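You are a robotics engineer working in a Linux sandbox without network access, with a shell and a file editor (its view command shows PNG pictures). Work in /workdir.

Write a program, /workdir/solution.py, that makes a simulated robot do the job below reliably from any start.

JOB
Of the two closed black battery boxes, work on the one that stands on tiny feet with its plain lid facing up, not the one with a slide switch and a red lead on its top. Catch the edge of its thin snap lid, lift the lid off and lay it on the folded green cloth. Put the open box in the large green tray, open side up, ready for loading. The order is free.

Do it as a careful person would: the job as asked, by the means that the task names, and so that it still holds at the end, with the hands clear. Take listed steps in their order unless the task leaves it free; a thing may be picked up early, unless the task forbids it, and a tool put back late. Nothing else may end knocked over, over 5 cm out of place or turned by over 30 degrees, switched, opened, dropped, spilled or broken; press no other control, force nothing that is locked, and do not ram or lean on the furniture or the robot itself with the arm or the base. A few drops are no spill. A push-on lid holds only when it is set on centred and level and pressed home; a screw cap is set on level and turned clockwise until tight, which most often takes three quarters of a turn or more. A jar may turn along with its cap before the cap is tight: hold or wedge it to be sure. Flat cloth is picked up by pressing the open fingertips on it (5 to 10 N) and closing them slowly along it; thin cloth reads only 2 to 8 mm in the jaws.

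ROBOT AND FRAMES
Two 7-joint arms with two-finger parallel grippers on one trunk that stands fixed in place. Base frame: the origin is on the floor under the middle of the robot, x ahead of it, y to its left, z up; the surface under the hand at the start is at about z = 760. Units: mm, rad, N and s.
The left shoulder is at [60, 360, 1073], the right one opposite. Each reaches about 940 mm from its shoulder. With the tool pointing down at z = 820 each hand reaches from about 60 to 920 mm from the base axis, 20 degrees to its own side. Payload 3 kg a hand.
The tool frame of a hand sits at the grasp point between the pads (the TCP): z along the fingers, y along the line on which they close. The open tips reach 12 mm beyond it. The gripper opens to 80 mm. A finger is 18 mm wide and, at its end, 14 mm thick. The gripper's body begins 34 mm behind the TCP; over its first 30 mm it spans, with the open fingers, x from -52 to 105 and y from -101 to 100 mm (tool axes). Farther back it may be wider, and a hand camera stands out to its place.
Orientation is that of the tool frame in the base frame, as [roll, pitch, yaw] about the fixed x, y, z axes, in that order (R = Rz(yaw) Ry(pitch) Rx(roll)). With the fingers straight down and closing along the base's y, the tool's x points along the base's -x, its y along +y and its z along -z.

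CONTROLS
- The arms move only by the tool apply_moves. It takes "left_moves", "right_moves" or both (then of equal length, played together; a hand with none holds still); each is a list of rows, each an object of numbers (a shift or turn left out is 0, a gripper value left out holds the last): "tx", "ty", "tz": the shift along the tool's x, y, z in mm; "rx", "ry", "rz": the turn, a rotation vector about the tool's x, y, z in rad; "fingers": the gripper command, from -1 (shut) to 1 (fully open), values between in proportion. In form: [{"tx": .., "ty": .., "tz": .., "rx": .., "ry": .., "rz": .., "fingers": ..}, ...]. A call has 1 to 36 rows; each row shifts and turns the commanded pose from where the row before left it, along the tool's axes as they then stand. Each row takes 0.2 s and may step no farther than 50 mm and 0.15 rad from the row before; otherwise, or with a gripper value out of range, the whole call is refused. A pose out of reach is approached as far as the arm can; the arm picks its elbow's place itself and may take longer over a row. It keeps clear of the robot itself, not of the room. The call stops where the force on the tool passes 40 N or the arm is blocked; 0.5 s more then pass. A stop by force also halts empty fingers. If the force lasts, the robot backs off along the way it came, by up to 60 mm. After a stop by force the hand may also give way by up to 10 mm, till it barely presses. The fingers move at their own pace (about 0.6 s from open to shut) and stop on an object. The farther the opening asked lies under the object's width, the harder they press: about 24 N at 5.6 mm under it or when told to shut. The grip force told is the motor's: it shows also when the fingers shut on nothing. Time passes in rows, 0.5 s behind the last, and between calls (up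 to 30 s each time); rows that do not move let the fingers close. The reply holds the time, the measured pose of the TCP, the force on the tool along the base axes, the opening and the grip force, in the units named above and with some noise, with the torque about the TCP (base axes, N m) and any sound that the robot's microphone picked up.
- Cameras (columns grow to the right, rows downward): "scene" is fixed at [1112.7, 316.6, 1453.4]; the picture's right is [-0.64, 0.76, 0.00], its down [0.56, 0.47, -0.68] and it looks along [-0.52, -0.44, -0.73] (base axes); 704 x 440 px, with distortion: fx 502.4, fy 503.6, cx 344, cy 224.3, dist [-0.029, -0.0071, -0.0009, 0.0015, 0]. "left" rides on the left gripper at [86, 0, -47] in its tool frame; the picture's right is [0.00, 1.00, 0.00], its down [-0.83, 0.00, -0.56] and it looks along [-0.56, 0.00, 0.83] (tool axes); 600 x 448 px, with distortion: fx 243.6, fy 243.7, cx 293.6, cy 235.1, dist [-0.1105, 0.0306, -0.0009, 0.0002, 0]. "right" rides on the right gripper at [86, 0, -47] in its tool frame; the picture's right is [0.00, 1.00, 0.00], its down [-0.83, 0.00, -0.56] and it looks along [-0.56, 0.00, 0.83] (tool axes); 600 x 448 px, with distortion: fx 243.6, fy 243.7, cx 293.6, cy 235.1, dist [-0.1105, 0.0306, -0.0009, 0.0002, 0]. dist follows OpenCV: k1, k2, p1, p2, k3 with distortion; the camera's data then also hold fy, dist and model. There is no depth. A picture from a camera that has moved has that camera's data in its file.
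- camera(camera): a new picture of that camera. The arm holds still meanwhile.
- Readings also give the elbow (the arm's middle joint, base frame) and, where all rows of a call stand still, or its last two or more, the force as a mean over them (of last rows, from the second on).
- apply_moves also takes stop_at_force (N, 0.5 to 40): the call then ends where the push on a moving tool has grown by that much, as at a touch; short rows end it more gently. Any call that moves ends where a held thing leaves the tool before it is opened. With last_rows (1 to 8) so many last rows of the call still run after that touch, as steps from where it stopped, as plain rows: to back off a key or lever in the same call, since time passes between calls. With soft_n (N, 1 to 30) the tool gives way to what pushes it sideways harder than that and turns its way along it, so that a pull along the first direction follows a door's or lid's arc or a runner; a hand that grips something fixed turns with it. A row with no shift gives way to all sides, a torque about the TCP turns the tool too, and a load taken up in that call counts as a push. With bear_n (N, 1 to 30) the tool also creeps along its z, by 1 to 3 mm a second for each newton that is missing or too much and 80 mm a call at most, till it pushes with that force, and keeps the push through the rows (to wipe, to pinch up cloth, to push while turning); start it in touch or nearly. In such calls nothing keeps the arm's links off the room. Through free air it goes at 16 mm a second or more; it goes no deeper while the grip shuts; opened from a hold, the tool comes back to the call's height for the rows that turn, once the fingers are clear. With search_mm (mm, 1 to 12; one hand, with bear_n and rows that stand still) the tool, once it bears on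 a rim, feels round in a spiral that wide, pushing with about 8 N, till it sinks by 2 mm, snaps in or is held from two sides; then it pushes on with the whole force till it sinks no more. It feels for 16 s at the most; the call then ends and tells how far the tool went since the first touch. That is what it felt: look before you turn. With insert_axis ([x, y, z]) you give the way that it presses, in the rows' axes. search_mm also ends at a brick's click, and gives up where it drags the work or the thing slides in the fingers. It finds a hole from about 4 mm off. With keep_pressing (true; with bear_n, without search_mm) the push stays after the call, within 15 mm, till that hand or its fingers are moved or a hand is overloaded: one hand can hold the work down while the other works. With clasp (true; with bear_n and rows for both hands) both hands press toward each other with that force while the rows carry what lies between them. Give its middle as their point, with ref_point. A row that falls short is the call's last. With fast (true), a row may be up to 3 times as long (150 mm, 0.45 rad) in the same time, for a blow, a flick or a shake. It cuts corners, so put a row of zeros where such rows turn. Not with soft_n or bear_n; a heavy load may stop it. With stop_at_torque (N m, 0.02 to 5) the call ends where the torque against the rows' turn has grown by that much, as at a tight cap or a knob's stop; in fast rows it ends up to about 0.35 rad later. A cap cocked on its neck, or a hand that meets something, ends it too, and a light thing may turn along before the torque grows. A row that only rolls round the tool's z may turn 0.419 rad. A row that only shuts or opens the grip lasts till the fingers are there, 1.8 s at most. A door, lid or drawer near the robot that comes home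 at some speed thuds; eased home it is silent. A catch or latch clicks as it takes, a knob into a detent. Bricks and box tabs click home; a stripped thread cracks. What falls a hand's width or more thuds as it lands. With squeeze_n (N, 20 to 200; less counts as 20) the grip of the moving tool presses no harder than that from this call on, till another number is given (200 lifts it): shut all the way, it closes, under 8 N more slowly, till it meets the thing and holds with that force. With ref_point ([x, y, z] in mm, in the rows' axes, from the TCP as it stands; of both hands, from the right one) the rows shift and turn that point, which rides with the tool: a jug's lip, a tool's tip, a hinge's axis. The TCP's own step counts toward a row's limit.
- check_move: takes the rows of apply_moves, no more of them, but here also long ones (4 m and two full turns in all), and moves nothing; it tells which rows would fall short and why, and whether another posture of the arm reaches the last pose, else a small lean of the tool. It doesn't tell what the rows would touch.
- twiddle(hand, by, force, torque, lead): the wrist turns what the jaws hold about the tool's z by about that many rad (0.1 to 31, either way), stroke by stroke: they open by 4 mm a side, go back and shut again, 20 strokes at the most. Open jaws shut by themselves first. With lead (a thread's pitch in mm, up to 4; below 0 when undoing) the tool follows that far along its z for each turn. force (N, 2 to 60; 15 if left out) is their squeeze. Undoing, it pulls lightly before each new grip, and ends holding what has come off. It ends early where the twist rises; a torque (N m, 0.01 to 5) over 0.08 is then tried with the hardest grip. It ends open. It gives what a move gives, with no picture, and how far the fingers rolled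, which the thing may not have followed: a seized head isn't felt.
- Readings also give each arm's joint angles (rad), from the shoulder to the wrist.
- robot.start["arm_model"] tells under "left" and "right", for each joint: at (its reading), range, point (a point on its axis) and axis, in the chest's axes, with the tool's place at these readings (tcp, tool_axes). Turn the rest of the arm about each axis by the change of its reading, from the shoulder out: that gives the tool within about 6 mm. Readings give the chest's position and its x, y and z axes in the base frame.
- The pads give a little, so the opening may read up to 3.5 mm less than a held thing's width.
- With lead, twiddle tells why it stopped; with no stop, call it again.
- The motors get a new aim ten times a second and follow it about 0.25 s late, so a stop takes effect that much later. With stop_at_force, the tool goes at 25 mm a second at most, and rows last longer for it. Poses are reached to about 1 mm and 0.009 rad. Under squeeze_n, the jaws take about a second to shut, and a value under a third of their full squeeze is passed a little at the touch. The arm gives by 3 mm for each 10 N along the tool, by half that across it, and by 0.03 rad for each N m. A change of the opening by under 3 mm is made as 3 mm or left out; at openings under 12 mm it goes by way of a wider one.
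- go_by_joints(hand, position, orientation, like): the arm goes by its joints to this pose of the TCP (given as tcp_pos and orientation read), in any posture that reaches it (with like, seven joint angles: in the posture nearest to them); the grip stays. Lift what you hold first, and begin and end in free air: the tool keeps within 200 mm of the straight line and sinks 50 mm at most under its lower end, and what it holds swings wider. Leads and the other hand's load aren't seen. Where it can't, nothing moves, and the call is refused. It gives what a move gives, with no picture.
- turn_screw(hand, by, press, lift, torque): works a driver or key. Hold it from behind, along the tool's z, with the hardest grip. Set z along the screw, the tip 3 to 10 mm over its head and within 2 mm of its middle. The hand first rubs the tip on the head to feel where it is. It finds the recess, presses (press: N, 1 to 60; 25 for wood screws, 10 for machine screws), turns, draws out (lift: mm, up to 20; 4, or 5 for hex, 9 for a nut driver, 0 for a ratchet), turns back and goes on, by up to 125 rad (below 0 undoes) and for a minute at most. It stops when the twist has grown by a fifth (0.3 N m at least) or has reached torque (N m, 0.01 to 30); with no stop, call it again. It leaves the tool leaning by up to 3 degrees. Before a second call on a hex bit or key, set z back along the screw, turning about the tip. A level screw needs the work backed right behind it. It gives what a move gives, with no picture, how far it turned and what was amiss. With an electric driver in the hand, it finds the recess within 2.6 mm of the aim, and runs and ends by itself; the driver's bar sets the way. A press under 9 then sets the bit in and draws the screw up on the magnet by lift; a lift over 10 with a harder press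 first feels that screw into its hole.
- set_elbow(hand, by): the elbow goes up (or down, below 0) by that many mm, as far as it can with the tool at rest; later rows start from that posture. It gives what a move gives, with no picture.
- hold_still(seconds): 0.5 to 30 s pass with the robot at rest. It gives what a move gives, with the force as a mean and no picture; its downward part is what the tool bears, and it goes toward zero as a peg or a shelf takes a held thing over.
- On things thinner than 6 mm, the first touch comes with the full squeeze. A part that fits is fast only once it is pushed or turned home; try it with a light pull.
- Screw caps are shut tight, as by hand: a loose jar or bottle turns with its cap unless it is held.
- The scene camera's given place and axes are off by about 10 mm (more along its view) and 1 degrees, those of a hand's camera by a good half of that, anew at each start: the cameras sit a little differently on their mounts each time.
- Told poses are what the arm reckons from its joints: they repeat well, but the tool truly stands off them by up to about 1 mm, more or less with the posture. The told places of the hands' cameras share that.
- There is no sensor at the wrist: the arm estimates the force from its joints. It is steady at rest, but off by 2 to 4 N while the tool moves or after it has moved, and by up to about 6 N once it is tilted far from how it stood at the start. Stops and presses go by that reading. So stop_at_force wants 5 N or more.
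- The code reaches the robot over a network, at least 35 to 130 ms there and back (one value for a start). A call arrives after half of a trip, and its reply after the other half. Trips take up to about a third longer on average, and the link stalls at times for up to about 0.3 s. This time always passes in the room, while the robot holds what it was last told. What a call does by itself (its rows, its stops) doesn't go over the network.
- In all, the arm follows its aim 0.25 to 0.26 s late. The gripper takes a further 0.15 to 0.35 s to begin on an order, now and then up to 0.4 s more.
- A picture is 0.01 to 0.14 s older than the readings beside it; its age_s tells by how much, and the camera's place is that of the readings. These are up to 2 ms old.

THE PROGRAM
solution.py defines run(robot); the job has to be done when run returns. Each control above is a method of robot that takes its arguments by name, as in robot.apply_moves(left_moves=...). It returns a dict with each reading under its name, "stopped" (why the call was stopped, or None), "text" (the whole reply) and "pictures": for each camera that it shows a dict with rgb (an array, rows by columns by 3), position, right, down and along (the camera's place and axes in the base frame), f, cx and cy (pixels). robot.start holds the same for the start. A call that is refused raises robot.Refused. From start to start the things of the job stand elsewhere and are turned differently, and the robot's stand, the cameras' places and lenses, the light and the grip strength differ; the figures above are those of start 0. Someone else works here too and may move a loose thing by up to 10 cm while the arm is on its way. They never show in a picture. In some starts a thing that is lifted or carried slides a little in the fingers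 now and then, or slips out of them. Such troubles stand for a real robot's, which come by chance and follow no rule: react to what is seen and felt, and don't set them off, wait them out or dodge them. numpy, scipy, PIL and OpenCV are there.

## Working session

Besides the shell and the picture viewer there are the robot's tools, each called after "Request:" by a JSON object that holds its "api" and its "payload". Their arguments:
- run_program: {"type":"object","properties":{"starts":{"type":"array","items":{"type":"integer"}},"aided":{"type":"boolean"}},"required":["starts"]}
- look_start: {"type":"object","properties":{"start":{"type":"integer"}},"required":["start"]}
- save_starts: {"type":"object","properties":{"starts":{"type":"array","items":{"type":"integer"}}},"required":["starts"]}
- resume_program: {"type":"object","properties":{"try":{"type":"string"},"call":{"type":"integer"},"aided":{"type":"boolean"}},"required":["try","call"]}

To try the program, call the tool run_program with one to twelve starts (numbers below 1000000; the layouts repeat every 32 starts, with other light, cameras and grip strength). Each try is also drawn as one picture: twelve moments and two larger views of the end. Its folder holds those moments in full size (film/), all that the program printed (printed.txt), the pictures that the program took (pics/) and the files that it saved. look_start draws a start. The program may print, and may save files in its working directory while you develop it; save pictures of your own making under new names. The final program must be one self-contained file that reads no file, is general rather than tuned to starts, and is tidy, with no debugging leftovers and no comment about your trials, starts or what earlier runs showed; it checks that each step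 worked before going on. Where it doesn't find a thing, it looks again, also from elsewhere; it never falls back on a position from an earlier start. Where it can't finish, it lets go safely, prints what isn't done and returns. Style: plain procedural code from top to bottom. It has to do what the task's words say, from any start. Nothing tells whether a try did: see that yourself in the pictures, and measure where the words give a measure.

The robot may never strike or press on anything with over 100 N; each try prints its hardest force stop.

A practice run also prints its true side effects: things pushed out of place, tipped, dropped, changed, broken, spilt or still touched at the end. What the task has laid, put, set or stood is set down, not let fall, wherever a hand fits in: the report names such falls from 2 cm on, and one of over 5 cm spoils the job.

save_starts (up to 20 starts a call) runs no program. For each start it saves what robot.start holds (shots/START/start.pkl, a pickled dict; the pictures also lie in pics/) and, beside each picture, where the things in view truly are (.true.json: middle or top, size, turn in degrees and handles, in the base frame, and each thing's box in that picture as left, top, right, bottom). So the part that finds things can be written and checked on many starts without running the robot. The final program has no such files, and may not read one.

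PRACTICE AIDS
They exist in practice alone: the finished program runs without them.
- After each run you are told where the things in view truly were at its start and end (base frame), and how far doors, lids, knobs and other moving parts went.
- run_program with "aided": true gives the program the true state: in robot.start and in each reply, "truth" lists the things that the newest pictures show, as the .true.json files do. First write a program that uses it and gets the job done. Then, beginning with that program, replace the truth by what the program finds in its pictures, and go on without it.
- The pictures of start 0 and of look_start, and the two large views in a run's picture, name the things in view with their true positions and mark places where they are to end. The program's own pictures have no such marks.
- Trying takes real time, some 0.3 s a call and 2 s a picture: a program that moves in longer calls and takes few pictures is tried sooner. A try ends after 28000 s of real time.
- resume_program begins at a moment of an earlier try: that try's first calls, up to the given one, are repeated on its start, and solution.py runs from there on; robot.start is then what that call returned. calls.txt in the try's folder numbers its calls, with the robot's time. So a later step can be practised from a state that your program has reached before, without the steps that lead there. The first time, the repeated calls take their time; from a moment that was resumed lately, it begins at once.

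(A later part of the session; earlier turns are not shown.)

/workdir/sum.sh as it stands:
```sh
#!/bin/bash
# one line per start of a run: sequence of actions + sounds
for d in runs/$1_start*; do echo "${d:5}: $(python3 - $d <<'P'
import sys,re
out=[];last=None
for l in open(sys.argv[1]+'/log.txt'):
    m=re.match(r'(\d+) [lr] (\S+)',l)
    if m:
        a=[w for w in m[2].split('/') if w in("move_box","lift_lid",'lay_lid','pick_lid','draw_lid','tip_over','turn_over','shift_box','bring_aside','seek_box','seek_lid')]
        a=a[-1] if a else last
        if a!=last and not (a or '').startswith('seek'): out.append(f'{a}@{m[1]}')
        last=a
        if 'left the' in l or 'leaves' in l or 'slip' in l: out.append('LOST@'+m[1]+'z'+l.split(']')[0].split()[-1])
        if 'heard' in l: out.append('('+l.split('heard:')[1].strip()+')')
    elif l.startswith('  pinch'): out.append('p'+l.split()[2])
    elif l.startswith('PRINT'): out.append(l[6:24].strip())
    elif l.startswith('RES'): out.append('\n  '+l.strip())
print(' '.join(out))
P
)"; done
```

Request:
{"api": "run_program", "payload": {"starts": [11,12,13,16,20,31,43,45,60,108,112,124], "aided": true}}

```text
start 11: the program ran to its end; ended at 201 s after 128 calls; force stops 0; side effects: none; picture: runs/058_start11/film.png
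truly, at the start (base frame, mm): footed battery box middle [864.0, 123.0, 770.0], turned -94.0 degrees; folded cleaning cloth middle [695.0, -375.0, 770.0], turned -60.0 degrees; kit tray top [667.0, -133.0, 762.0], turned -36.0 degrees; red jumper pin middle [702.0, 277.0, 763.0], turned 162.0 degrees; purple nine volt battery middle [747.0, 216.0, 769.0], turned -89.0 degrees; alkaline battery middle [748.0, 239.0, 768.0], turned 3.0 degrees; alkaline battery middle [748.0, 253.0, 768.0], turned 3.0 degrees; red battery lead middle [765.0, 152.0, 771.0]; black battery lead middle [767.0, 154.0, 770.0]; barrel plug middle [750.0, 103.0, 766.0], turned 123.0 degrees; red jumper wire middle [715.0, 312.0, 762.0]; black jumper pin middle [730.0, 310.0, 763.0], turned -73.0 degrees; red jumper wire middle [729.0, 314.0, 762.0]; orange jumper pin middle [737.0, 306.0, 763.0], turned -91.0 degrees; flat battery box lid middle [789.0, 178.0, 762.0], turned 86.0 degrees; flat battery box middle [789.0, 178.0, 771.0], turned 86.0 degrees
truly, at the end (base frame, mm): footed battery box middle [647.0, -79.0, 771.0], turned -163.0 degrees; folded cleaning cloth middle [695.0, -375.0, 770.0], turned -60.0 degrees; kit tray top [667.0, -133.0, 762.0], turned -36.0 degrees; propeller middle [558.0, -566.0, 804.0], turned to 0.0 degrees (shut 0.0, open 360.0); motor module middle [550.0, -560.0, 780.0], turned -90.0 degrees; lamp module middle [650.0, -560.0, 775.0], turned -90.0 degrees; red jumper pin middle [702.0, 277.0, 763.0], turned 162.0 degrees; red jumper wire middle [715.0, 312.0, 762.0]; black jumper pin middle [730.0, 310.0, 763.0], turned -73.0 degrees; red jumper wire middle [729.0, 314.0, 762.0]; orange jumper pin middle [737.0, 306.0, 763.0], turned -91.0 degrees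; alkaline battery middle [748.0, 253.0, 768.0], turned 3.0 degrees; footed battery box lid middle [697.0, -374.0, 781.0], turned -130.0 degrees; alkaline battery middle [748.0, 239.0, 768.0], turned 3.0 degrees; purple nine volt battery middle [747.0, 216.0, 769.0], turned -89.0 degrees; voltmeter module middle [750.0, -560.0, 771.0], turned -90.0 degrees
truly, parts that move: red button cap slides from 0 (shut) to 0 (open) mm: -0 at the start, -0 to -0 on the way, -0 at the end; propeller turns from 0 (shut) to 360 (open) degrees: 0 at the start, 0 to 0 on the way, 0 at the end; yellow button cap slides from 0 (shut) to 0 (open) mm: -0 at the start, -0 to -0 on the way, -0 at the end; flat battery box switch slides from -3 (shut) to 0 (open) mm: -0 at the start, -0 to -0 on the way, -0 at the end; green button cap slides from 0 (shut) to 0 (open) mm: -0 at the start, -0 to -0 on the way, -0 at the end; blue button cap slides from 0 (shut) to 0 (open) mm: -0 at the start, -0 to -0 on the way, -0 at the end; white button cap slides from 0 (shut) to 0 (open) mm: -0 at the start, -0 to -0 on the way, -0 at the end
Done: the lid lies on the cloth
Done: the open box stands in the tray

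start 12: the program ran to its end; ended at 183 s after 122 calls; force stops 0; side effects: none; picture: runs/058_start12/film.png
truly, at the start (base frame, mm): footed battery box middle [814.0, 123.0, 770.0], turned -94.0 degrees; folded cleaning cloth middle [643.0, -370.0, 770.0], turned 65.0 degrees; kit tray top [625.0, -153.0, 762.0], turned -6.0 degrees; pliers middle [643.0, 758.0, 768.0], turned -85.0 degrees; kit tray middle [625.0, -153.0, 774.0], turned -6.0 degrees; black probe lead middle [699.0, 590.0, 766.0]; red probe lead middle [699.0, 529.0, 766.0]; cross screwdriver middle [670.0, 960.0, 775.0], turned -82.0 degrees; black probe middle [782.0, 622.0, 765.0], turned -90.0 degrees; practice board middle [770.0, 880.0, 762.0], turned -90.0 degrees; propeller middle [508.0, -566.0, 804.0], turned to 0.0 degrees (shut 0.0, open 360.0); motor module middle [500.0, -560.0, 780.0], turned -90.0 degrees; red probe middle [782.0, 498.0, 765.0], turned -90.0 degrees; red button cap middle [823.0, -273.0, 773.0], slid to -0.0 (shut 0.0, open 0.0); lamp module middle [600.0, -560.0, 775.0], turned -90.0 degrees; green button cap middle [831.0, -293.0, 773.0], slid to -0.0 (shut 0.0, open 0.0)
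truly, at the end (base frame, mm): footed battery box middle [577.0, -146.0, 771.0], turned -112.0 degrees; folded cleaning cloth middle [643.0, -370.0, 770.0], turned 65.0 degrees; kit tray top [625.0, -154.0, 762.0], turned -5.0 degrees; propeller middle [508.0, -566.0, 804.0], turned to 0.0 degrees (shut 0.0, open 360.0); motor module middle [500.0, -560.0, 780.0], turned -90.0 degrees; lamp module middle [600.0, -560.0, 775.0], turned -90.0 degrees; red jumper wire middle [665.0, 312.0, 762.0]; red jumper pin middle [652.0, 277.0, 763.0], turned 162.0 degrees; black jumper wire middle [670.0, 353.0, 762.0]; red jumper wire middle [679.0, 314.0, 762.0]; red jumper pin middle [666.0, 251.0, 763.0], turned -80.0 degrees; orange jumper wire middle [686.0, 354.0, 762.0]; green jumper wire middle [692.0, 358.0, 762.0]; white jumper wire middle [698.0, 353.0, 762.0]; footed battery box lid middle [634.0, -370.0, 781.0], turned -92.0 degrees; blue jumper wire middle [705.0, 358.0, 762.0]
truly, parts that move: propeller turns from 0 (shut) to 360 (open) degrees: 0 at the start, 0 to 0 on the way, 0 at the end; red button cap slides from 0 (shut) to 0 (open) mm: -0 at the start, -0 to -0 on the way, -0 at the end; green button cap slides from 0 (shut) to 0 (open) mm: -0 at the start, -0 to -0 on the way, -0 at the end; blue button cap slides from 0 (shut) to 0 (open) mm: -0 at the start, -0 to -0 on the way, -0 at the end; white button cap slides from 0 (shut) to 0 (open) mm: -0 at the start, -0 to -0 on the way, -0 at the end; yellow button cap slides from 0 (shut) to 0 (open) mm: -0 at the start, -0 to -0 on the way, -0 at the end; flat battery box switch slides from -3 (shut) to 0 (open) mm: -0 at the start, -0 to -0 on the way, -0 at the end
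Done: the lid lies on the cloth
Done: the open box stands in the tray

start 13: the program ran to its end; ended at 144 s after 92 calls; force stops 0; side effects: none; picture: runs/058_start13/film.png
truly, at the start (base frame, mm): footed battery box middle [864.0, 173.0, 770.0], turned -94.0 degrees; folded cleaning cloth middle [663.0, -333.0, 770.0], turned 63.0 degrees; kit tray top [633.0, -90.0, 763.0], turned -90.0 degrees; red jumper wire middle [715.0, 362.0, 762.0]; black jumper wire middle [720.0, 403.0, 762.0]; red jumper wire middle [729.0, 364.0, 762.0]; kit tray middle [633.0, -90.0, 775.0], turned -90.0 degrees; alkaline battery middle [748.0, 303.0, 768.0], turned 3.0 degrees; orange jumper wire middle [736.0, 404.0, 762.0]; alkaline battery middle [748.0, 289.0, 768.0], turned 3.0 degrees; purple nine volt battery middle [747.0, 266.0, 769.0], turned -89.0 degrees; green jumper wire middle [742.0, 408.0, 762.0]; white jumper wire middle [748.0, 404.0, 762.0]; blue jumper wire middle [755.0, 408.0, 762.0]; yellow jumper wire middle [761.0, 399.0, 762.0]; microphone board middle [797.0, 301.0, 766.0], turned -90.0 degrees
truly, at the end (base frame, mm): footed battery box middle [628.0, -41.0, 772.0], turned -176.0 degrees; folded cleaning cloth middle [663.0, -333.0, 770.0], turned 63.0 degrees; kit tray top [633.0, -91.0, 763.0], turned -90.0 degrees; propeller middle [558.0, -516.0, 804.0], turned to 0.0 degrees (shut 0.0, open 360.0); motor module middle [550.0, -510.0, 780.0], turned -90.0 degrees; lamp module middle [650.0, -510.0, 775.0], turned -90.0 degrees; red jumper wire middle [715.0, 362.0, 762.0]; red jumper wire middle [729.0, 364.0, 762.0]; alkaline battery middle [748.0, 303.0, 768.0], turned 3.0 degrees; alkaline battery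 middle [748.0, 289.0, 768.0], turned 3.0 degrees; purple nine volt battery middle [747.0, 266.0, 769.0], turned -89.0 degrees; footed battery box lid middle [655.0, -329.0, 781.0], turned -179.0 degrees; voltmeter module middle [750.0, -510.0, 771.0], turned -90.0 degrees; red battery lead middle [765.0, 202.0, 771.0]; black battery lead middle [767.0, 204.0, 770.0]; microphone board middle [797.0, 301.0, 766.0], turned -90.0 degrees
truly, parts that move: red button cap slides from 0 (shut) to 0 (open) mm: -0 at the start, -0 to -0 on the way, -0 at the end; green button cap slides from 0 (shut) to 0 (open) mm: -0 at the start, -0 to -0 on the way, -0 at the end; blue button cap slides from 0 (shut) to 0 (open) mm: -0 at the start, -0 to -0 on the way, -0 at the end; propeller turns from 0 (shut) to 360 (open) degrees: 0 at the start, 0 to 0 on the way, 0 at the end; yellow button cap slides from 0 (shut) to 0 (open) mm: -0 at the start, -0 to -0 on the way, -0 at the end; flat battery box switch slides from -3 (shut) to 0 (open) mm: -0 at the start, -0 to -0 on the way, -0 at the end; white button cap slides from 0 (shut) to 0 (open) mm: -0 at the start, -0 to -0 on the way, -0 at the end
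Done: the lid lies on the cloth
Done: the open box stands in the tray

start 16: the program ran to its end; ended at 164 s after 96 calls; force stops 0; side effects: none; picture: runs/058_start16/film.png
truly, at the start (base frame, mm): footed battery box middle [814.0, 123.0, 770.0], turned -94.0 degrees; folded cleaning cloth middle [666.0, -308.0, 770.0], turned 16.0 degrees; kit tray top [655.0, -101.0, 763.0], turned 179.0 degrees; kit tray middle [655.0, -101.0, 775.0], turned 179.0 degrees; red jumper pin middle [652.0, 277.0, 763.0], turned 162.0 degrees; red jumper wire middle [665.0, 312.0, 762.0]; alkaline battery middle [698.0, 253.0, 768.0], turned 3.0 degrees; red jumper pin middle [666.0, 251.0, 763.0], turned -80.0 degrees; red jumper wire middle [679.0, 314.0, 762.0]; alkaline battery middle [698.0, 239.0, 768.0], turned 3.0 degrees; purple nine volt battery middle [697.0, 216.0, 769.0], turned -89.0 degrees; black jumper wire middle [670.0, 353.0, 762.0]; orange jumper wire middle [686.0, 354.0, 762.0]; green jumper wire middle [692.0, 358.0, 762.0]; white jumper wire middle [698.0, 353.0, 762.0]; yellow jumper wire middle [711.0, 348.0, 762.0]
truly, at the end (base frame, mm): footed battery box middle [603.0, -111.0, 771.0], turned -110.0 degrees; folded cleaning cloth middle [666.0, -308.0, 770.0], turned 16.0 degrees; kit tray top [655.0, -101.0, 763.0], turned 179.0 degrees; propeller middle [508.0, -566.0, 804.0], turned to 0.0 degrees (shut 0.0, open 360.0); motor module middle [500.0, -560.0, 780.0], turned -90.0 degrees; lamp module middle [600.0, -560.0, 775.0], turned -90.0 degrees; red jumper wire middle [665.0, 312.0, 762.0]; red jumper pin middle [652.0, 277.0, 763.0], turned 162.0 degrees; black jumper wire middle [670.0, 353.0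, 762.0]; black jumper pin middle [680.0, 310.0, 763.0], turned -73.0 degrees; red jumper wire middle [679.0, 314.0, 762.0]; red jumper pin middle [666.0, 251.0, 763.0], turned -80.0 degrees; orange jumper pin middle [687.0, 306.0, 763.0], turned -91.0 degrees; orange jumper wire middle [686.0, 354.0, 762.0]; green jumper pin middle [692.0, 312.0, 763.0], turned -82.0 degrees; white jumper pin middle [698.0, 306.0, 763.0], turned -79.0 degrees
truly, parts that move: red button cap slides from 0 (shut) to 0 (open) mm: -0 at the start, -0 to -0 on the way, -0 at the end; green button cap slides from 0 (shut) to 0 (open) mm: -0 at the start, -0 to -0 on the way, -0 at the end; blue button cap slides from 0 (shut) to 0 (open) mm: -0 at the start, -0 to -0 on the way, -0 at the end; propeller turns from 0 (shut) to 360 (open) degrees: 0 at the start, 0 to 0 on the way, 0 at the end; white button cap slides from 0 (shut) to 0 (open) mm: -0 at the start, -0 to -0 on the way, -0 at the end; yellow button cap slides from 0 (shut) to 0 (open) mm: -0 at the start, -0 to -0 on the way, -0 at the end; flat battery box switch slides from -3 (shut) to 0 (open) mm: -0 at the start, -0 to -0 on the way, -0 at the end
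Done: the lid lies on the cloth
Done: the open box stands in the tray

start 20: the program ran to its end; ended at 723 s after 422 calls; force stops 0; side effects: none; picture: runs/058_start20/film.png
truly, at the start (base frame, mm): footed battery box middle [864.0, 73.0, 770.0], turned -94.0 degrees; folded cleaning cloth middle [638.0, -422.0, 770.0], turned -83.0 degrees; kit tray top [699.0, -209.0, 762.0], turned -171.0 degrees; red jumper pin middle [702.0, 227.0, 763.0], turned 162.0 degrees; purple nine volt battery middle [747.0, 166.0, 769.0], turned -89.0 degrees; alkaline battery middle [748.0, 189.0, 768.0], turned 3.0 degrees; alkaline battery middle [748.0, 203.0, 768.0], turned 3.0 degrees; red battery lead middle [765.0, 102.0, 771.0]; red jumper wire middle [715.0, 262.0, 762.0]; kit tray middle [699.0, -209.0, 774.0], turned -171.0 degrees; black battery lead middle [767.0, 104.0, 770.0]; red jumper wire middle [729.0, 264.0, 762.0]; barrel plug middle [750.0, 53.0, 766.0], turned 123.0 degrees; flat battery box lid middle [789.0, 127.0, 762.0], turned 86.0 degrees; flat battery box middle [789.0, 127.0, 771.0], turned 86.0 degrees; black jumper wire middle [720.0, 303.0, 762.0]
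truly, at the end (base frame, mm): footed battery box middle [715.0, -177.0, 771.0], turned 1.0 degrees; folded cleaning cloth middle [638.0, -422.0, 770.0], turned -83.0 degrees; kit tray top [713.0, -207.0, 762.0], turned -170.0 degrees; propeller middle [558.0, -616.0, 804.0], turned to 0.0 degrees (shut 0.0, open 360.0); motor module middle [550.0, -610.0, 780.0], turned -90.0 degrees; footed battery box lid middle [665.0, -423.0, 781.0], turned -94.0 degrees; lamp module middle [650.0, -610.0, 775.0], turned -90.0 degrees; alkaline battery middle [748.0, 203.0, 768.0], turned 3.0 degrees; alkaline battery middle [748.0, 189.0, 768.0], turned 3.0 degrees; red probe lead middle [749.0, 479.0, 766.0]; purple nine volt battery middle [747.0, 166.0, 769.0], turned -89.0 degrees; voltmeter module middle [750.0, -610.0, 771.0], turned -90.0 degrees; microphone board middle [797.0, 200.0, 766.0], turned -90.0 degrees; black probe lead middle [749.0, 540.0, 766.0]; line sensor middle [832.0, 268.0, 765.0], turned -83.0 degrees; red probe middle [832.0, 448.0, 765.0], turned -90.0 degrees
truly, parts that move: red button cap slides from 0 (shut) to 0 (open) mm: -0 at the start, -0 to -0 on the way, -0 at the end; propeller turns from 0 (shut) to 360 (open) degrees: 0 at the start, 0 to 0 on the way, 0 at the end; yellow button cap slides from 0 (shut) to 0 (open) mm: -0 at the start, -0 to -0 on the way, -0 at the end; flat battery box switch slides from -3 (shut) to 0 (open) mm: -0 at the start, -0 to -0 on the way, -0 at the end; green button cap slides from 0 (shut) to 0 (open) mm: -0 at the start, -0 to -0 on the way, -0 at the end; blue button cap slides from 0 (shut) to 0 (open) mm: -0 at the start, -0 to -0 on the way, -0 at the end; white button cap slides from 0 (shut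) to 0 (open) mm: -0 at the start, -0 to -0 on the way, -0 at the end; footed battery box switch slides from -3 (shut) to 0 (open) mm: -3 at the start, -3 to -3 on the way, -3 at the end
Done: the lid lies on the cloth
Done: the open box stands in the tray

start 31: the program ran to its end; ended at 182 s after 113 calls; force stops 0; side effects: none; picture: runs/058_start31/film.png
truly, at the start (base frame, mm): footed battery box middle [814.0, 173.0, 770.0], turned -94.0 degrees; folded cleaning cloth middle [646.0, -319.0, 770.0], turned 94.0 degrees; kit tray top [583.0, -90.0, 763.0], turned -90.0 degrees; purple nine volt battery middle [697.0, 266.0, 769.0], turned -89.0 degrees; red battery lead middle [715.0, 202.0, 771.0]; alkaline battery middle [698.0, 289.0, 768.0], turned 3.0 degrees; barrel plug middle [700.0, 153.0, 766.0], turned 107.0 degrees; black battery lead middle [717.0, 204.0, 770.0]; kit tray middle [583.0, -90.0, 775.0], turned -90.0 degrees; alkaline battery middle [698.0, 303.0, 768.0], turned 3.0 degrees; red jumper wire middle [665.0, 362.0, 762.0]; flat battery box lid middle [739.0, 227.0, 762.0], turned 86.0 degrees; nine volt holder middle [734.0, 175.0, 771.0], turned -99.0 degrees; red jumper wire middle [679.0, 364.0, 762.0]; flat battery box middle [739.0, 227.0, 771.0], turned 86.0 degrees; black holder lead middle [744.0, 144.0, 764.0]
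truly, at the end (base frame, mm): footed battery box middle [583.0, -39.0, 771.0], turned 179.0 degrees; folded cleaning cloth middle [646.0, -319.0, 770.0], turned 94.0 degrees; kit tray top [583.0, -91.0, 763.0], turned -90.0 degrees; propeller middle [508.0, -516.0, 804.0], turned to 0.0 degrees (shut 0.0, open 360.0); motor module middle [500.0, -510.0, 780.0], turned -90.0 degrees; lamp module middle [600.0, -510.0, 775.0], turned -90.0 degrees; alkaline battery middle [698.0, 303.0, 768.0], turned 3.0 degrees; alkaline battery middle [698.0, 289.0, 768.0], turned 3.0 degrees; purple nine volt battery middle [697.0, 266.0, 769.0], turned -89.0 degrees; voltmeter module middle [700.0, -510.0, 771.0], turned -90.0 degrees; red battery lead middle [715.0, 202.0, 771.0]; microphone board middle [747.0, 301.0, 766.0], turned -90.0 degrees; footed battery box lid middle [641.0, -322.0, 781.0], turned 180.0 degrees; black battery lead middle [717.0, 204.0, 770.0]; flat battery box middle [739.0, 227.0, 771.0], turned 86.0 degrees; digit display middle [777.0, 301.0, 767.0], turned -93.0 degrees
truly, parts that move: red button cap slides from 0 (shut) to 0 (open) mm: -0 at the start, -0 to -0 on the way, -0 at the end; green button cap slides from 0 (shut) to 0 (open) mm: -0 at the start, -0 to -0 on the way, -0 at the end; blue button cap slides from 0 (shut) to 0 (open) mm: -0 at the start, -0 to -0 on the way, -0 at the end; white button cap slides from 0 (shut) to 0 (open) mm: -0 at the start, -0 to -0 on the way, -0 at the end; propeller turns from 0 (shut) to 360 (open) degrees: 0 at the start, 0 to 0 on the way, 0 at the end; yellow button cap slides from 0 (shut) to 0 (open) mm: -0 at the start, -0 to -0 on the way, -0 at the end; flat battery box switch slides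 from -3 (shut) to 0 (open) mm: -0 at the start, -0 to -0 on the way, -0 at the end
Done: the lid lies on the cloth
Done: the open box stands in the tray

start 43: the program ran to its end; ended at 174 s after 115 calls; force stops 0; side effects: none; picture: runs/058_start43/film.png
truly, at the start (base frame, mm): footed battery box middle [864.0, 123.0, 770.0], turned -94.0 degrees; folded cleaning cloth middle [695.0, -375.0, 770.0], turned -60.0 degrees; kit tray top [667.0, -133.0, 762.0], turned -36.0 degrees; kit tray middle [667.0, -133.0, 774.0], turned -36.0 degrees; propeller middle [558.0, -566.0, 804.0], turned to 0.0 degrees (shut 0.0, open 360.0); motor module middle [550.0, -560.0, 780.0], turned -90.0 degrees; lamp module middle [650.0, -560.0, 775.0], turned -90.0 degrees; purple nine volt battery middle [747.0, 216.0, 769.0], turned -89.0 degrees; alkaline battery middle [748.0, 239.0, 768.0], turned 3.0 degrees; alkaline battery middle [748.0, 253.0, 768.0], turned 3.0 degrees; red button cap middle [873.0, -273.0, 773.0], slid to -0.0 (shut 0.0, open 0.0); red battery lead middle [765.0, 152.0, 771.0]; black battery lead middle [767.0, 154.0, 770.0]; green button cap middle [881.0, -293.0, 773.0], slid to -0.0 (shut 0.0, open 0.0); red jumper wire middle [715.0, 312.0, 762.0]; push button middle [873.0, -273.0, 765.0], turned -78.0 degrees
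truly, at the end (base frame, mm): footed battery box middle [626.0, -102.0, 771.0], turned -142.0 degrees; folded cleaning cloth middle [695.0, -375.0, 770.0], turned -60.0 degrees; kit tray top [668.0, -133.0, 762.0], turned -36.0 degrees; propeller middle [558.0, -566.0, 804.0], turned to 0.0 degrees (shut 0.0, open 360.0); motor module middle [550.0, -560.0, 780.0], turned -90.0 degrees; lamp module middle [650.0, -560.0, 775.0], turned -90.0 degrees; footed battery box lid middle [695.0, -371.0, 781.0], turned -141.0 degrees; alkaline battery middle [749.0, 252.0, 768.0], turned 3.0 degrees; alkaline battery middle [750.0, 237.0, 768.0], turned 3.0 degrees; purple nine volt battery middle [748.0, 215.0, 769.0], turned -89.0 degrees; voltmeter module middle [750.0, -560.0, 771.0], turned -90.0 degrees; microphone board middle [798.0, 249.0, 766.0], turned -89.0 degrees; red battery lead middle [766.0, 152.0, 771.0]; black battery lead middle [768.0, 153.0, 770.0]; red probe lead middle [749.0, 529.0, 766.0]; line sensor middle [833.0, 317.0, 765.0], turned -83.0 degrees
truly, parts that move: propeller turns from 0 (shut) to 360 (open) degrees: 0 at the start, 0 to 0 on the way, 0 at the end; red button cap slides from 0 (shut) to 0 (open) mm: -0 at the start, -0 to -0 on the way, -0 at the end; green button cap slides from 0 (shut) to 0 (open) mm: -0 at the start, -0 to -0 on the way, -0 at the end; blue button cap slides from 0 (shut) to 0 (open) mm: -0 at the start, -0 to -0 on the way, -0 at the end; yellow button cap slides from 0 (shut) to 0 (open) mm: -0 at the start, -0 to -0 on the way, -0 at the end; flat battery box switch slides from -3 (shut) to 0 (open) mm: -0 at the start, -0 to -0 on the way, -0 at the end; gas sensor trimmer turns from -120 (shut)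 to 120 (open) degrees: -0 at the start, -0 to -0 on the way, -0 at the end; microphone board trimmer turns from -120 (shut) to 120 (open) degrees: -0 at the start, -0 to -0 on the way, -0 at the end
Done: the lid lies on the cloth
Done: the open box stands in the tray

start 45: the program ran to its end; ended at 133 s after 86 calls; force stops 0; side effects: none; picture: runs/058_start45/film.png
truly, at the start (base frame, mm): footed battery box middle [864.0, 173.0, 770.0], turned -94.0 degrees; folded cleaning cloth middle [663.0, -333.0, 770.0], turned 63.0 degrees; kit tray top [633.0, -90.0, 763.0], turned -90.0 degrees; kit tray middle [633.0, -90.0, 775.0], turned -90.0 degrees; red jumper wire middle [715.0, 362.0, 762.0]; red jumper wire middle [729.0, 364.0, 762.0]; alkaline battery middle [748.0, 303.0, 768.0], turned 3.0 degrees; purple nine volt battery middle [747.0, 266.0, 769.0], turned -89.0 degrees; alkaline battery middle [748.0, 289.0, 768.0], turned 3.0 degrees; black jumper wire middle [720.0, 403.0, 762.0]; orange jumper wire middle [736.0, 404.0, 762.0]; green jumper wire middle [742.0, 408.0, 762.0]; white jumper wire middle [748.0, 403.0, 762.0]; blue jumper wire middle [755.0, 408.0, 762.0]; red battery lead middle [765.0, 202.0, 771.0]; yellow jumper wire middle [761.0, 398.0, 762.0]
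truly, at the end (base frame, mm): footed battery box middle [634.0, -36.0, 773.0], turned -179.0 degrees; folded cleaning cloth middle [663.0, -333.0, 770.0], turned 63.0 degrees; kit tray top [633.0, -90.0, 763.0], turned -90.0 degrees; propeller middle [558.0, -516.0, 804.0], turned to 0.0 degrees (shut 0.0, open 360.0); motor module middle [550.0, -510.0, 780.0], turned -90.0 degrees; lamp module middle [650.0, -510.0, 775.0], turned -90.0 degrees; alkaline battery middle [748.0, 303.0, 768.0], turned 3.0 degrees; alkaline battery middle [748.0, 289.0, 768.0], turned 3.0 degrees; purple nine volt battery middle [747.0, 266.0, 769.0], turned -89.0 degrees; footed battery box lid middle [655.0, -327.0, 781.0], turned -180.0 degrees; voltmeter module middle [750.0, -510.0, 771.0], turned -90.0 degrees; red battery lead middle [765.0, 202.0, 771.0]; black battery lead middle [767.0, 204.0, 770.0]; microphone board middle [797.0, 300.0, 766.0], turned -90.0 degrees; barrel plug middle [750.0, 153.0, 766.0], turned 107.0 degrees; flat battery box middle [789.0, 227.0, 771.0], turned 86.0 degrees
truly, parts that move: red button cap slides from 0 (shut) to 0 (open) mm: -0 at the start, -0 to -0 on the way, -0 at the end; green button cap slides from 0 (shut) to 0 (open) mm: -0 at the start, -0 to -0 on the way, -0 at the end; blue button cap slides from 0 (shut) to 0 (open) mm: -0 at the start, -0 to -0 on the way, -0 at the end; white button cap slides from 0 (shut) to 0 (open) mm: -0 at the start, -0 to -0 on the way, -0 at the end; propeller turns from 0 (shut) to 360 (open) degrees: 0 at the start, 0 to 0 on the way, 0 at the end; yellow button cap slides from 0 (shut) to 0 (open) mm: -0 at the start, -0 to -0 on the way, -0 at the end; flat battery box switch slides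 from -3 (shut) to 0 (open) mm: -0 at the start, -0 to -0 on the way, -0 at the end
Done: the lid lies on the cloth
Done: the open box stands in the tray

start 60: the program ran to its end; ended at 225 s after 140 calls; force stops 0; side effects: none; picture: runs/058_start60/film.png
truly, at the start (base frame, mm): footed battery box middle [864.0, 73.0, 770.0], turned -94.0 degrees; folded cleaning cloth middle [656.0, -447.0, 770.0], turned -116.0 degrees; kit tray top [689.0, -171.0, 763.0], turned -27.0 degrees; alkaline battery middle [748.0, 203.0, 768.0], turned 3.0 degrees; alkaline battery middle [748.0, 189.0, 768.0], turned 3.0 degrees; purple nine volt battery middle [747.0, 166.0, 769.0], turned -89.0 degrees; red jumper wire middle [715.0, 262.0, 762.0]; red jumper wire middle [729.0, 264.0, 762.0]; orange jumper pin middle [737.0, 256.0, 763.0], turned -91.0 degrees; black jumper wire middle [720.0, 303.0, 762.0]; orange jumper wire middle [736.0, 304.0, 762.0]; red battery lead middle [765.0, 102.0, 771.0]; black battery lead middle [767.0, 104.0, 770.0]; microphone board middle [797.0, 200.0, 766.0], turned -90.0 degrees; green jumper wire middle [742.0, 308.0, 762.0]; white jumper wire middle [748.0, 303.0, 762.0]
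truly, at the end (base frame, mm): footed battery box middle [661.0, -134.0, 772.0], turned -127.0 degrees; folded cleaning cloth middle [656.0, -447.0, 770.0], turned -116.0 degrees; kit tray top [690.0, -172.0, 763.0], turned -27.0 degrees; propeller middle [558.0, -616.0, 804.0], turned to 0.0 degrees (shut 0.0, open 360.0); motor module middle [550.0, -610.0, 780.0], turned -90.0 degrees; footed battery box lid middle [658.0, -451.0, 781.0], turned -114.0 degrees; lamp module middle [650.0, -610.0, 775.0], turned -90.0 degrees; red jumper wire middle [729.0, 264.0, 762.0]; alkaline battery middle [748.0, 203.0, 768.0], turned 3.0 degrees; alkaline battery middle [748.0, 189.0, 768.0], turned 3.0 degrees; red probe lead middle [749.0, 479.0, 766.0]; purple nine volt battery middle [747.0, 166.0, 769.0], turned -89.0 degrees; voltmeter module middle [750.0, -610.0, 771.0], turned -90.0 degrees; microphone board middle [797.0, 200.0, 766.0], turned -90.0 degrees; black probe lead middle [749.0, 540.0, 766.0]; line sensor middle [832.0, 268.0, 765.0], turned -83.0 degrees
truly, parts that move: propeller turns from 0 (shut) to 360 (open) degrees: 0 at the start, 0 to 0 on the way, 0 at the end; yellow button cap slides from 0 (shut) to 0 (open) mm: -0 at the start, -0 to -0 on the way, -0 at the end; flat battery box switch slides from -3 (shut) to 0 (open) mm: -0 at the start, -0 to -0 on the way, -0 at the end; red button cap slides from 0 (shut) to 0 (open) mm: -0 at the start, -0 to -0 on the way, -0 at the end; green button cap slides from 0 (shut) to 0 (open) mm: -0 at the start, -0 to -0 on the way, -0 at the end; blue button cap slides from 0 (shut) to 0 (open) mm: -0 at the start, -0 to -0 on the way, -0 at the end; white button cap slides from 0 (shut) to 0 (open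) mm: -0 at the start, -0 to -0 on the way, -0 at the end
Done: the lid lies on the cloth
Done: the open box stands in the tray

start 108: the program ran to its end; ended at 163 s after 105 calls; force stops 0; side effects: none; picture: runs/058_start108/film.png
truly, at the start (base frame, mm): footed battery box middle [814.0, 123.0, 770.0], turned -94.0 degrees; folded cleaning cloth middle [643.0, -370.0, 770.0], turned 65.0 degrees; kit tray top [625.0, -153.0, 762.0], turned -6.0 degrees; pliers middle [643.0, 758.0, 768.0], turned -85.0 degrees; black probe lead middle [699.0, 590.0, 766.0]; kit tray middle [625.0, -153.0, 774.0], turned -6.0 degrees; red probe lead middle [699.0, 529.0, 766.0]; cross screwdriver middle [670.0, 960.0, 775.0], turned -82.0 degrees; black probe middle [782.0, 622.0, 765.0], turned -90.0 degrees; propeller middle [508.0, -566.0, 804.0], turned to 0.0 degrees (shut 0.0, open 360.0); practice board middle [770.0, 880.0, 762.0], turned -90.0 degrees; motor module middle [500.0, -560.0, 780.0], turned -90.0 degrees; lamp module middle [600.0, -560.0, 775.0], turned -90.0 degrees; red button cap middle [823.0, -273.0, 773.0], slid to -0.0 (shut 0.0, open 0.0); green button cap middle [831.0, -293.0, 773.0], slid to -0.0 (shut 0.0, open 0.0)
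truly, at the end (base frame, mm): footed battery box middle [577.0, -145.0, 771.0], turned -110.0 degrees; folded cleaning cloth middle [643.0, -370.0, 770.0], turned 65.0 degrees; kit tray top [625.0, -153.0, 762.0], turned -6.0 degrees; propeller middle [508.0, -566.0, 804.0], turned to 0.0 degrees (shut 0.0, open 360.0); motor module middle [500.0, -560.0, 780.0], turned -90.0 degrees; lamp module middle [600.0, -560.0, 775.0], turned -90.0 degrees; red jumper wire middle [665.0, 311.0, 762.0]; red jumper pin middle [653.0, 276.0, 763.0], turned 163.0 degrees; black jumper wire middle [671.0, 352.0, 762.0]; red jumper wire middle [680.0, 314.0, 762.0]; red jumper pin middle [667.0, 250.0, 763.0], turned -79.0 degrees; orange jumper wire middle [687.0, 353.0, 762.0]; green jumper wire middle [693.0, 357.0, 762.0]; white jumper wire middle [699.0, 353.0, 762.0]; footed battery box lid middle [633.0, -364.0, 781.0], turned -111.0 degrees; blue jumper wire middle [706.0, 358.0, 762.0]
truly, parts that move: propeller turns from 0 (shut) to 360 (open) degrees: 0 at the start, 0 to 0 on the way, 0 at the end; red button cap slides from 0 (shut) to 0 (open) mm: -0 at the start, -0 to -0 on the way, -0 at the end; green button cap slides from 0 (shut) to 0 (open) mm: -0 at the start, -0 to -0 on the way, -0 at the end; blue button cap slides from 0 (shut) to 0 (open) mm: -0 at the start, -0 to -0 on the way, -0 at the end; white button cap slides from 0 (shut) to 0 (open) mm: -0 at the start, -0 to -0 on the way, -0 at the end; yellow button cap slides from 0 (shut) to 0 (open) mm: -0 at the start, -0 to -0 on the way, -0 at the end; flat battery box switch slides from -3 (shut) to 0 (open) mm: -0 at the start, -0 to -0 on the way, 0 at the end; gas sensor trimmer turns from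 -120 (shut) to 120 (open) degrees: 0 at the start, 0 to 0 on the way, 0 at the end
Done: the lid lies on the cloth
Done: the open box stands in the tray

start 112: the program ran to its end; ended at 161 s after 103 calls; force stops 0; side effects: none; picture: runs/058_start112/film.png
truly, at the start (base frame, mm): footed battery box middle [814.0, 123.0, 770.0], turned -94.0 degrees; folded cleaning cloth middle [666.0, -308.0, 770.0], turned 16.0 degrees; kit tray top [655.0, -101.0, 763.0], turned 179.0 degrees; purple nine volt battery middle [697.0, 216.0, 769.0], turned -89.0 degrees; alkaline battery middle [698.0, 239.0, 768.0], turned 3.0 degrees; alkaline battery middle [698.0, 253.0, 768.0], turned 3.0 degrees; red jumper wire middle [665.0, 312.0, 762.0]; red jumper wire middle [679.0, 314.0, 762.0]; red battery lead middle [715.0, 152.0, 771.0]; black battery lead middle [717.0, 154.0, 770.0]; black jumper wire middle [670.0, 353.0, 762.0]; barrel plug middle [700.0, 103.0, 766.0], turned 108.0 degrees; flat battery box middle [739.0, 177.0, 771.0], turned 86.0 degrees; flat battery box lid middle [739.0, 177.0, 762.0], turned 86.0 degrees; orange jumper wire middle [686.0, 354.0, 762.0]; microphone board middle [747.0, 251.0, 766.0], turned -90.0 degrees
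truly, at the end (base frame, mm): footed battery box middle [608.0, -96.0, 771.0], turned -107.0 degrees; folded cleaning cloth middle [666.0, -308.0, 770.0], turned 16.0 degrees; kit tray top [656.0, -101.0, 763.0], turned 179.0 degrees; propeller middle [508.0, -566.0, 804.0], turned to 0.0 degrees (shut 0.0, open 360.0); motor module middle [500.0, -560.0, 780.0], turned -90.0 degrees; lamp module middle [600.0, -560.0, 775.0], turned -90.0 degrees; red jumper wire middle [665.0, 312.0, 762.0]; red jumper pin middle [652.0, 277.0, 763.0], turned 162.0 degrees; black jumper wire middle [670.0, 353.0, 762.0]; black jumper pin middle [680.0, 310.0, 763.0], turned -73.0 degrees; red jumper wire middle [679.0, 314.0, 762.0]; red jumper pin middle [666.0, 251.0, 763.0], turned -80.0 degrees; orange jumper pin middle [687.0, 306.0, 763.0], turned -91.0 degrees; orange jumper wire middle [686.0, 354.0, 762.0]; green jumper pin middle [692.0, 312.0, 763.0], turned -82.0 degrees; white jumper pin middle [698.0, 306.0, 763.0], turned -79.0 degrees
truly, parts that move: red button cap slides from 0 (shut) to 0 (open) mm: -0 at the start, -0 to -0 on the way, -0 at the end; green button cap slides from 0 (shut) to 0 (open) mm: -0 at the start, -0 to -0 on the way, -0 at the end; blue button cap slides from 0 (shut) to 0 (open) mm: -0 at the start, -0 to -0 on the way, -0 at the end; propeller turns from 0 (shut) to 360 (open) degrees: 0 at the start, 0 to 0 on the way, 0 at the end; yellow button cap slides from 0 (shut) to 0 (open) mm: -0 at the start, -0 to -0 on the way, -0 at the end; flat battery box switch slides from -3 (shut) to 0 (open) mm: -0 at the start, -0 to -0 on the way, -0 at the end; white button cap slides from 0 (shut) to 0 (open) mm: -0 at the start, -0 to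 -0 on the way, -0 at the end
Done: the lid lies on the cloth
Done: the open box stands in the tray

start 124: the program ran to its end; ended at 130 s after 85 calls; force stops 0; side effects: none; picture: runs/058_start124/film.png
truly, at the start (base frame, mm): footed battery box middle [864.0, 73.0, 770.0], turned -94.0 degrees; folded cleaning cloth middle [656.0, -447.0, 770.0], turned -116.0 degrees; kit tray top [689.0, -171.0, 763.0], turned -27.0 degrees; purple nine volt battery middle [747.0, 166.0, 769.0], turned -89.0 degrees; alkaline battery middle [748.0, 189.0, 768.0], turned 3.0 degrees; alkaline battery middle [748.0, 203.0, 768.0], turned 3.0 degrees; red jumper wire middle [715.0, 262.0, 762.0]; red jumper wire middle [729.0, 264.0, 762.0]; red battery lead middle [765.0, 102.0, 771.0]; black battery lead middle [767.0, 104.0, 770.0]; black jumper wire middle [720.0, 303.0, 762.0]; flat battery box middle [789.0, 127.0, 771.0], turned 86.0 degrees; microphone board middle [797.0, 200.0, 766.0], turned -90.0 degrees; barrel plug middle [750.0, 53.0, 766.0], turned 106.0 degrees; orange jumper wire middle [736.0, 304.0, 762.0]; green jumper wire middle [742.0, 308.0, 762.0]
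truly, at the end (base frame, mm): footed battery box middle [649.0, -147.0, 771.0], turned -131.0 degrees; folded cleaning cloth middle [656.0, -447.0, 770.0], turned -115.0 degrees; kit tray top [689.0, -171.0, 763.0], turned -27.0 degrees; propeller middle [558.0, -616.0, 804.0], turned to 0.0 degrees (shut 0.0, open 360.0); motor module middle [550.0, -610.0, 780.0], turned -90.0 degrees; footed battery box lid middle [654.0, -447.0, 781.0], turned -131.0 degrees; lamp module middle [650.0, -610.0, 775.0], turned -90.0 degrees; red jumper wire middle [715.0, 262.0, 762.0]; red jumper pin middle [702.0, 227.0, 763.0], turned 162.0 degrees; red jumper wire middle [729.0, 264.0, 762.0]; orange jumper pin middle [737.0, 256.0, 763.0], turned -91.0 degrees; green jumper pin middle [742.0, 262.0, 763.0], turned -82.0 degrees; red jumper pin middle [716.0, 201.0, 763.0], turned -80.0 degrees; white jumper pin middle [748.0, 256.0, 763.0], turned -79.0 degrees; blue jumper pin middle [751.0, 262.0, 763.0], turned -77.0 degrees; yellow jumper wire middle [761.0, 298.0, 762.0]
truly, parts that move: propeller turns from 0 (shut) to 360 (open) degrees: 0 at the start, 0 to 0 on the way, 0 at the end; yellow button cap slides from 0 (shut) to 0 (open) mm: -0 at the start, -0 to -0 on the way, -0 at the end; flat battery box switch slides from -3 (shut) to 0 (open) mm: -0 at the start, -0 to -0 on the way, -0 at the end; red button cap slides from 0 (shut) to 0 (open) mm: -0 at the start, -0 to -0 on the way, -0 at the end; green button cap slides from 0 (shut) to 0 (open) mm: -0 at the start, -0 to -0 on the way, -0 at the end; blue button cap slides from 0 (shut) to 0 (open) mm: -0 at the start, -0 to -0 on the way, -0 at the end; white button cap slides from 0 (shut) to 0 (open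) mm: -0 at the start, -0 to -0 on the way, -0 at the end
Done: the lid lies on the cloth
Done: the open box stands in the tray
```

```bash
cd /workdir; ./sum.sh 058 | cut -c1-700
```

```text
058_start108: move_box@22 move_box@39 lift_lid@66 p2.1 (pop) p1.9 lay_lid@84 Done: the lid lies Done: the open box
058_start11: move_box@22 (pop) (snap) lift_lid@49 (pop) p2.1 lay_lid@67 LOST@67z830.1 pick_lid@82 lay_lid@87 LOST@87z815.0 pick_lid@102 lay_lid@107 Done: the lid lies Done: the open box
058_start112: move_box@22 (pop) (snap) lift_lid@49 (pop) p2.1 LOST@61z804.4 lift_lid@70 p1.3 lay_lid@82 Done: the lid lies Done: the open box
058_start12: move_box@22 (pop) (snap) lift_lid@49 p2.1 p1.9 p2.3 (pop) p1.6 lay_lid@80 LOST@80z830.8 pick_lid@95 lay_lid@100 Done: the lid lies Done: the open box
058_start124: move_box@22 (pop) (snap) lift_lid@49 (pop) p2.1 lay_lid@64 Done: the lid lies Done: the open box
058_start13: move_box@22 (pop) lift_lid@50 p1.3 lay_lid@71 Done: the lid lies Done: the open box
058_start16: move_box@30 lift_lid@57 (pop) p2.1 lay_lid@75 LOST@77z812.6 Done: the lid lies Done: the open box
058_start20: move_box@23 (pop) (snap) lift_lid@50 p2.1 (pop) p1.9 lay_lid@73 LOST@73z830.9 pick_lid@88 pick_lid@106 pick_lid@123 pick_lid@140 pick_lid@158 pick_lid@175 move_box@186 move_box@197 turn_over@207 move_box@221 move_box@243 LOST@249z821.4 move_box@264 turn_over@274 move_box@288 pick_lid@310 pick_lid@327 pick_lid@345 pick_lid@362 pick_lid@379 pick_lid@396 lay_lid@401 Done: the lid lies Done: the open box
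058_start31: move_box@22 (pop) lift_lid@50 p1.3 lay_lid@72 LOST@72z831.3 pick_lid@87 lay_lid@92 Done: the lid lies Done: the open box
058_start43: move_box@22 (pop) LOST@28z810.3 (snap) move_box@35 (pop) (snap) move_box@54 (pop) (snap) lift_lid@81 (pop) p2.1 lay_lid@94 Done: the lid lies Done: the open box
058_start45: move_box@22 (pop) lift_lid@50 p1.3 lay_lid@65 Done: the lid lies Done: the open box
058_start60: move_box@22 (pop) lift_lid@50 p1.3 lift_lid@67 p1.3 lay_lid@83 LOST@83z830.0 pick_lid@98 LOST@102z799.7 pick_lid@117 lay_lid@122 LOST@122z816.2 Done: the lid lies Done: the open box
```

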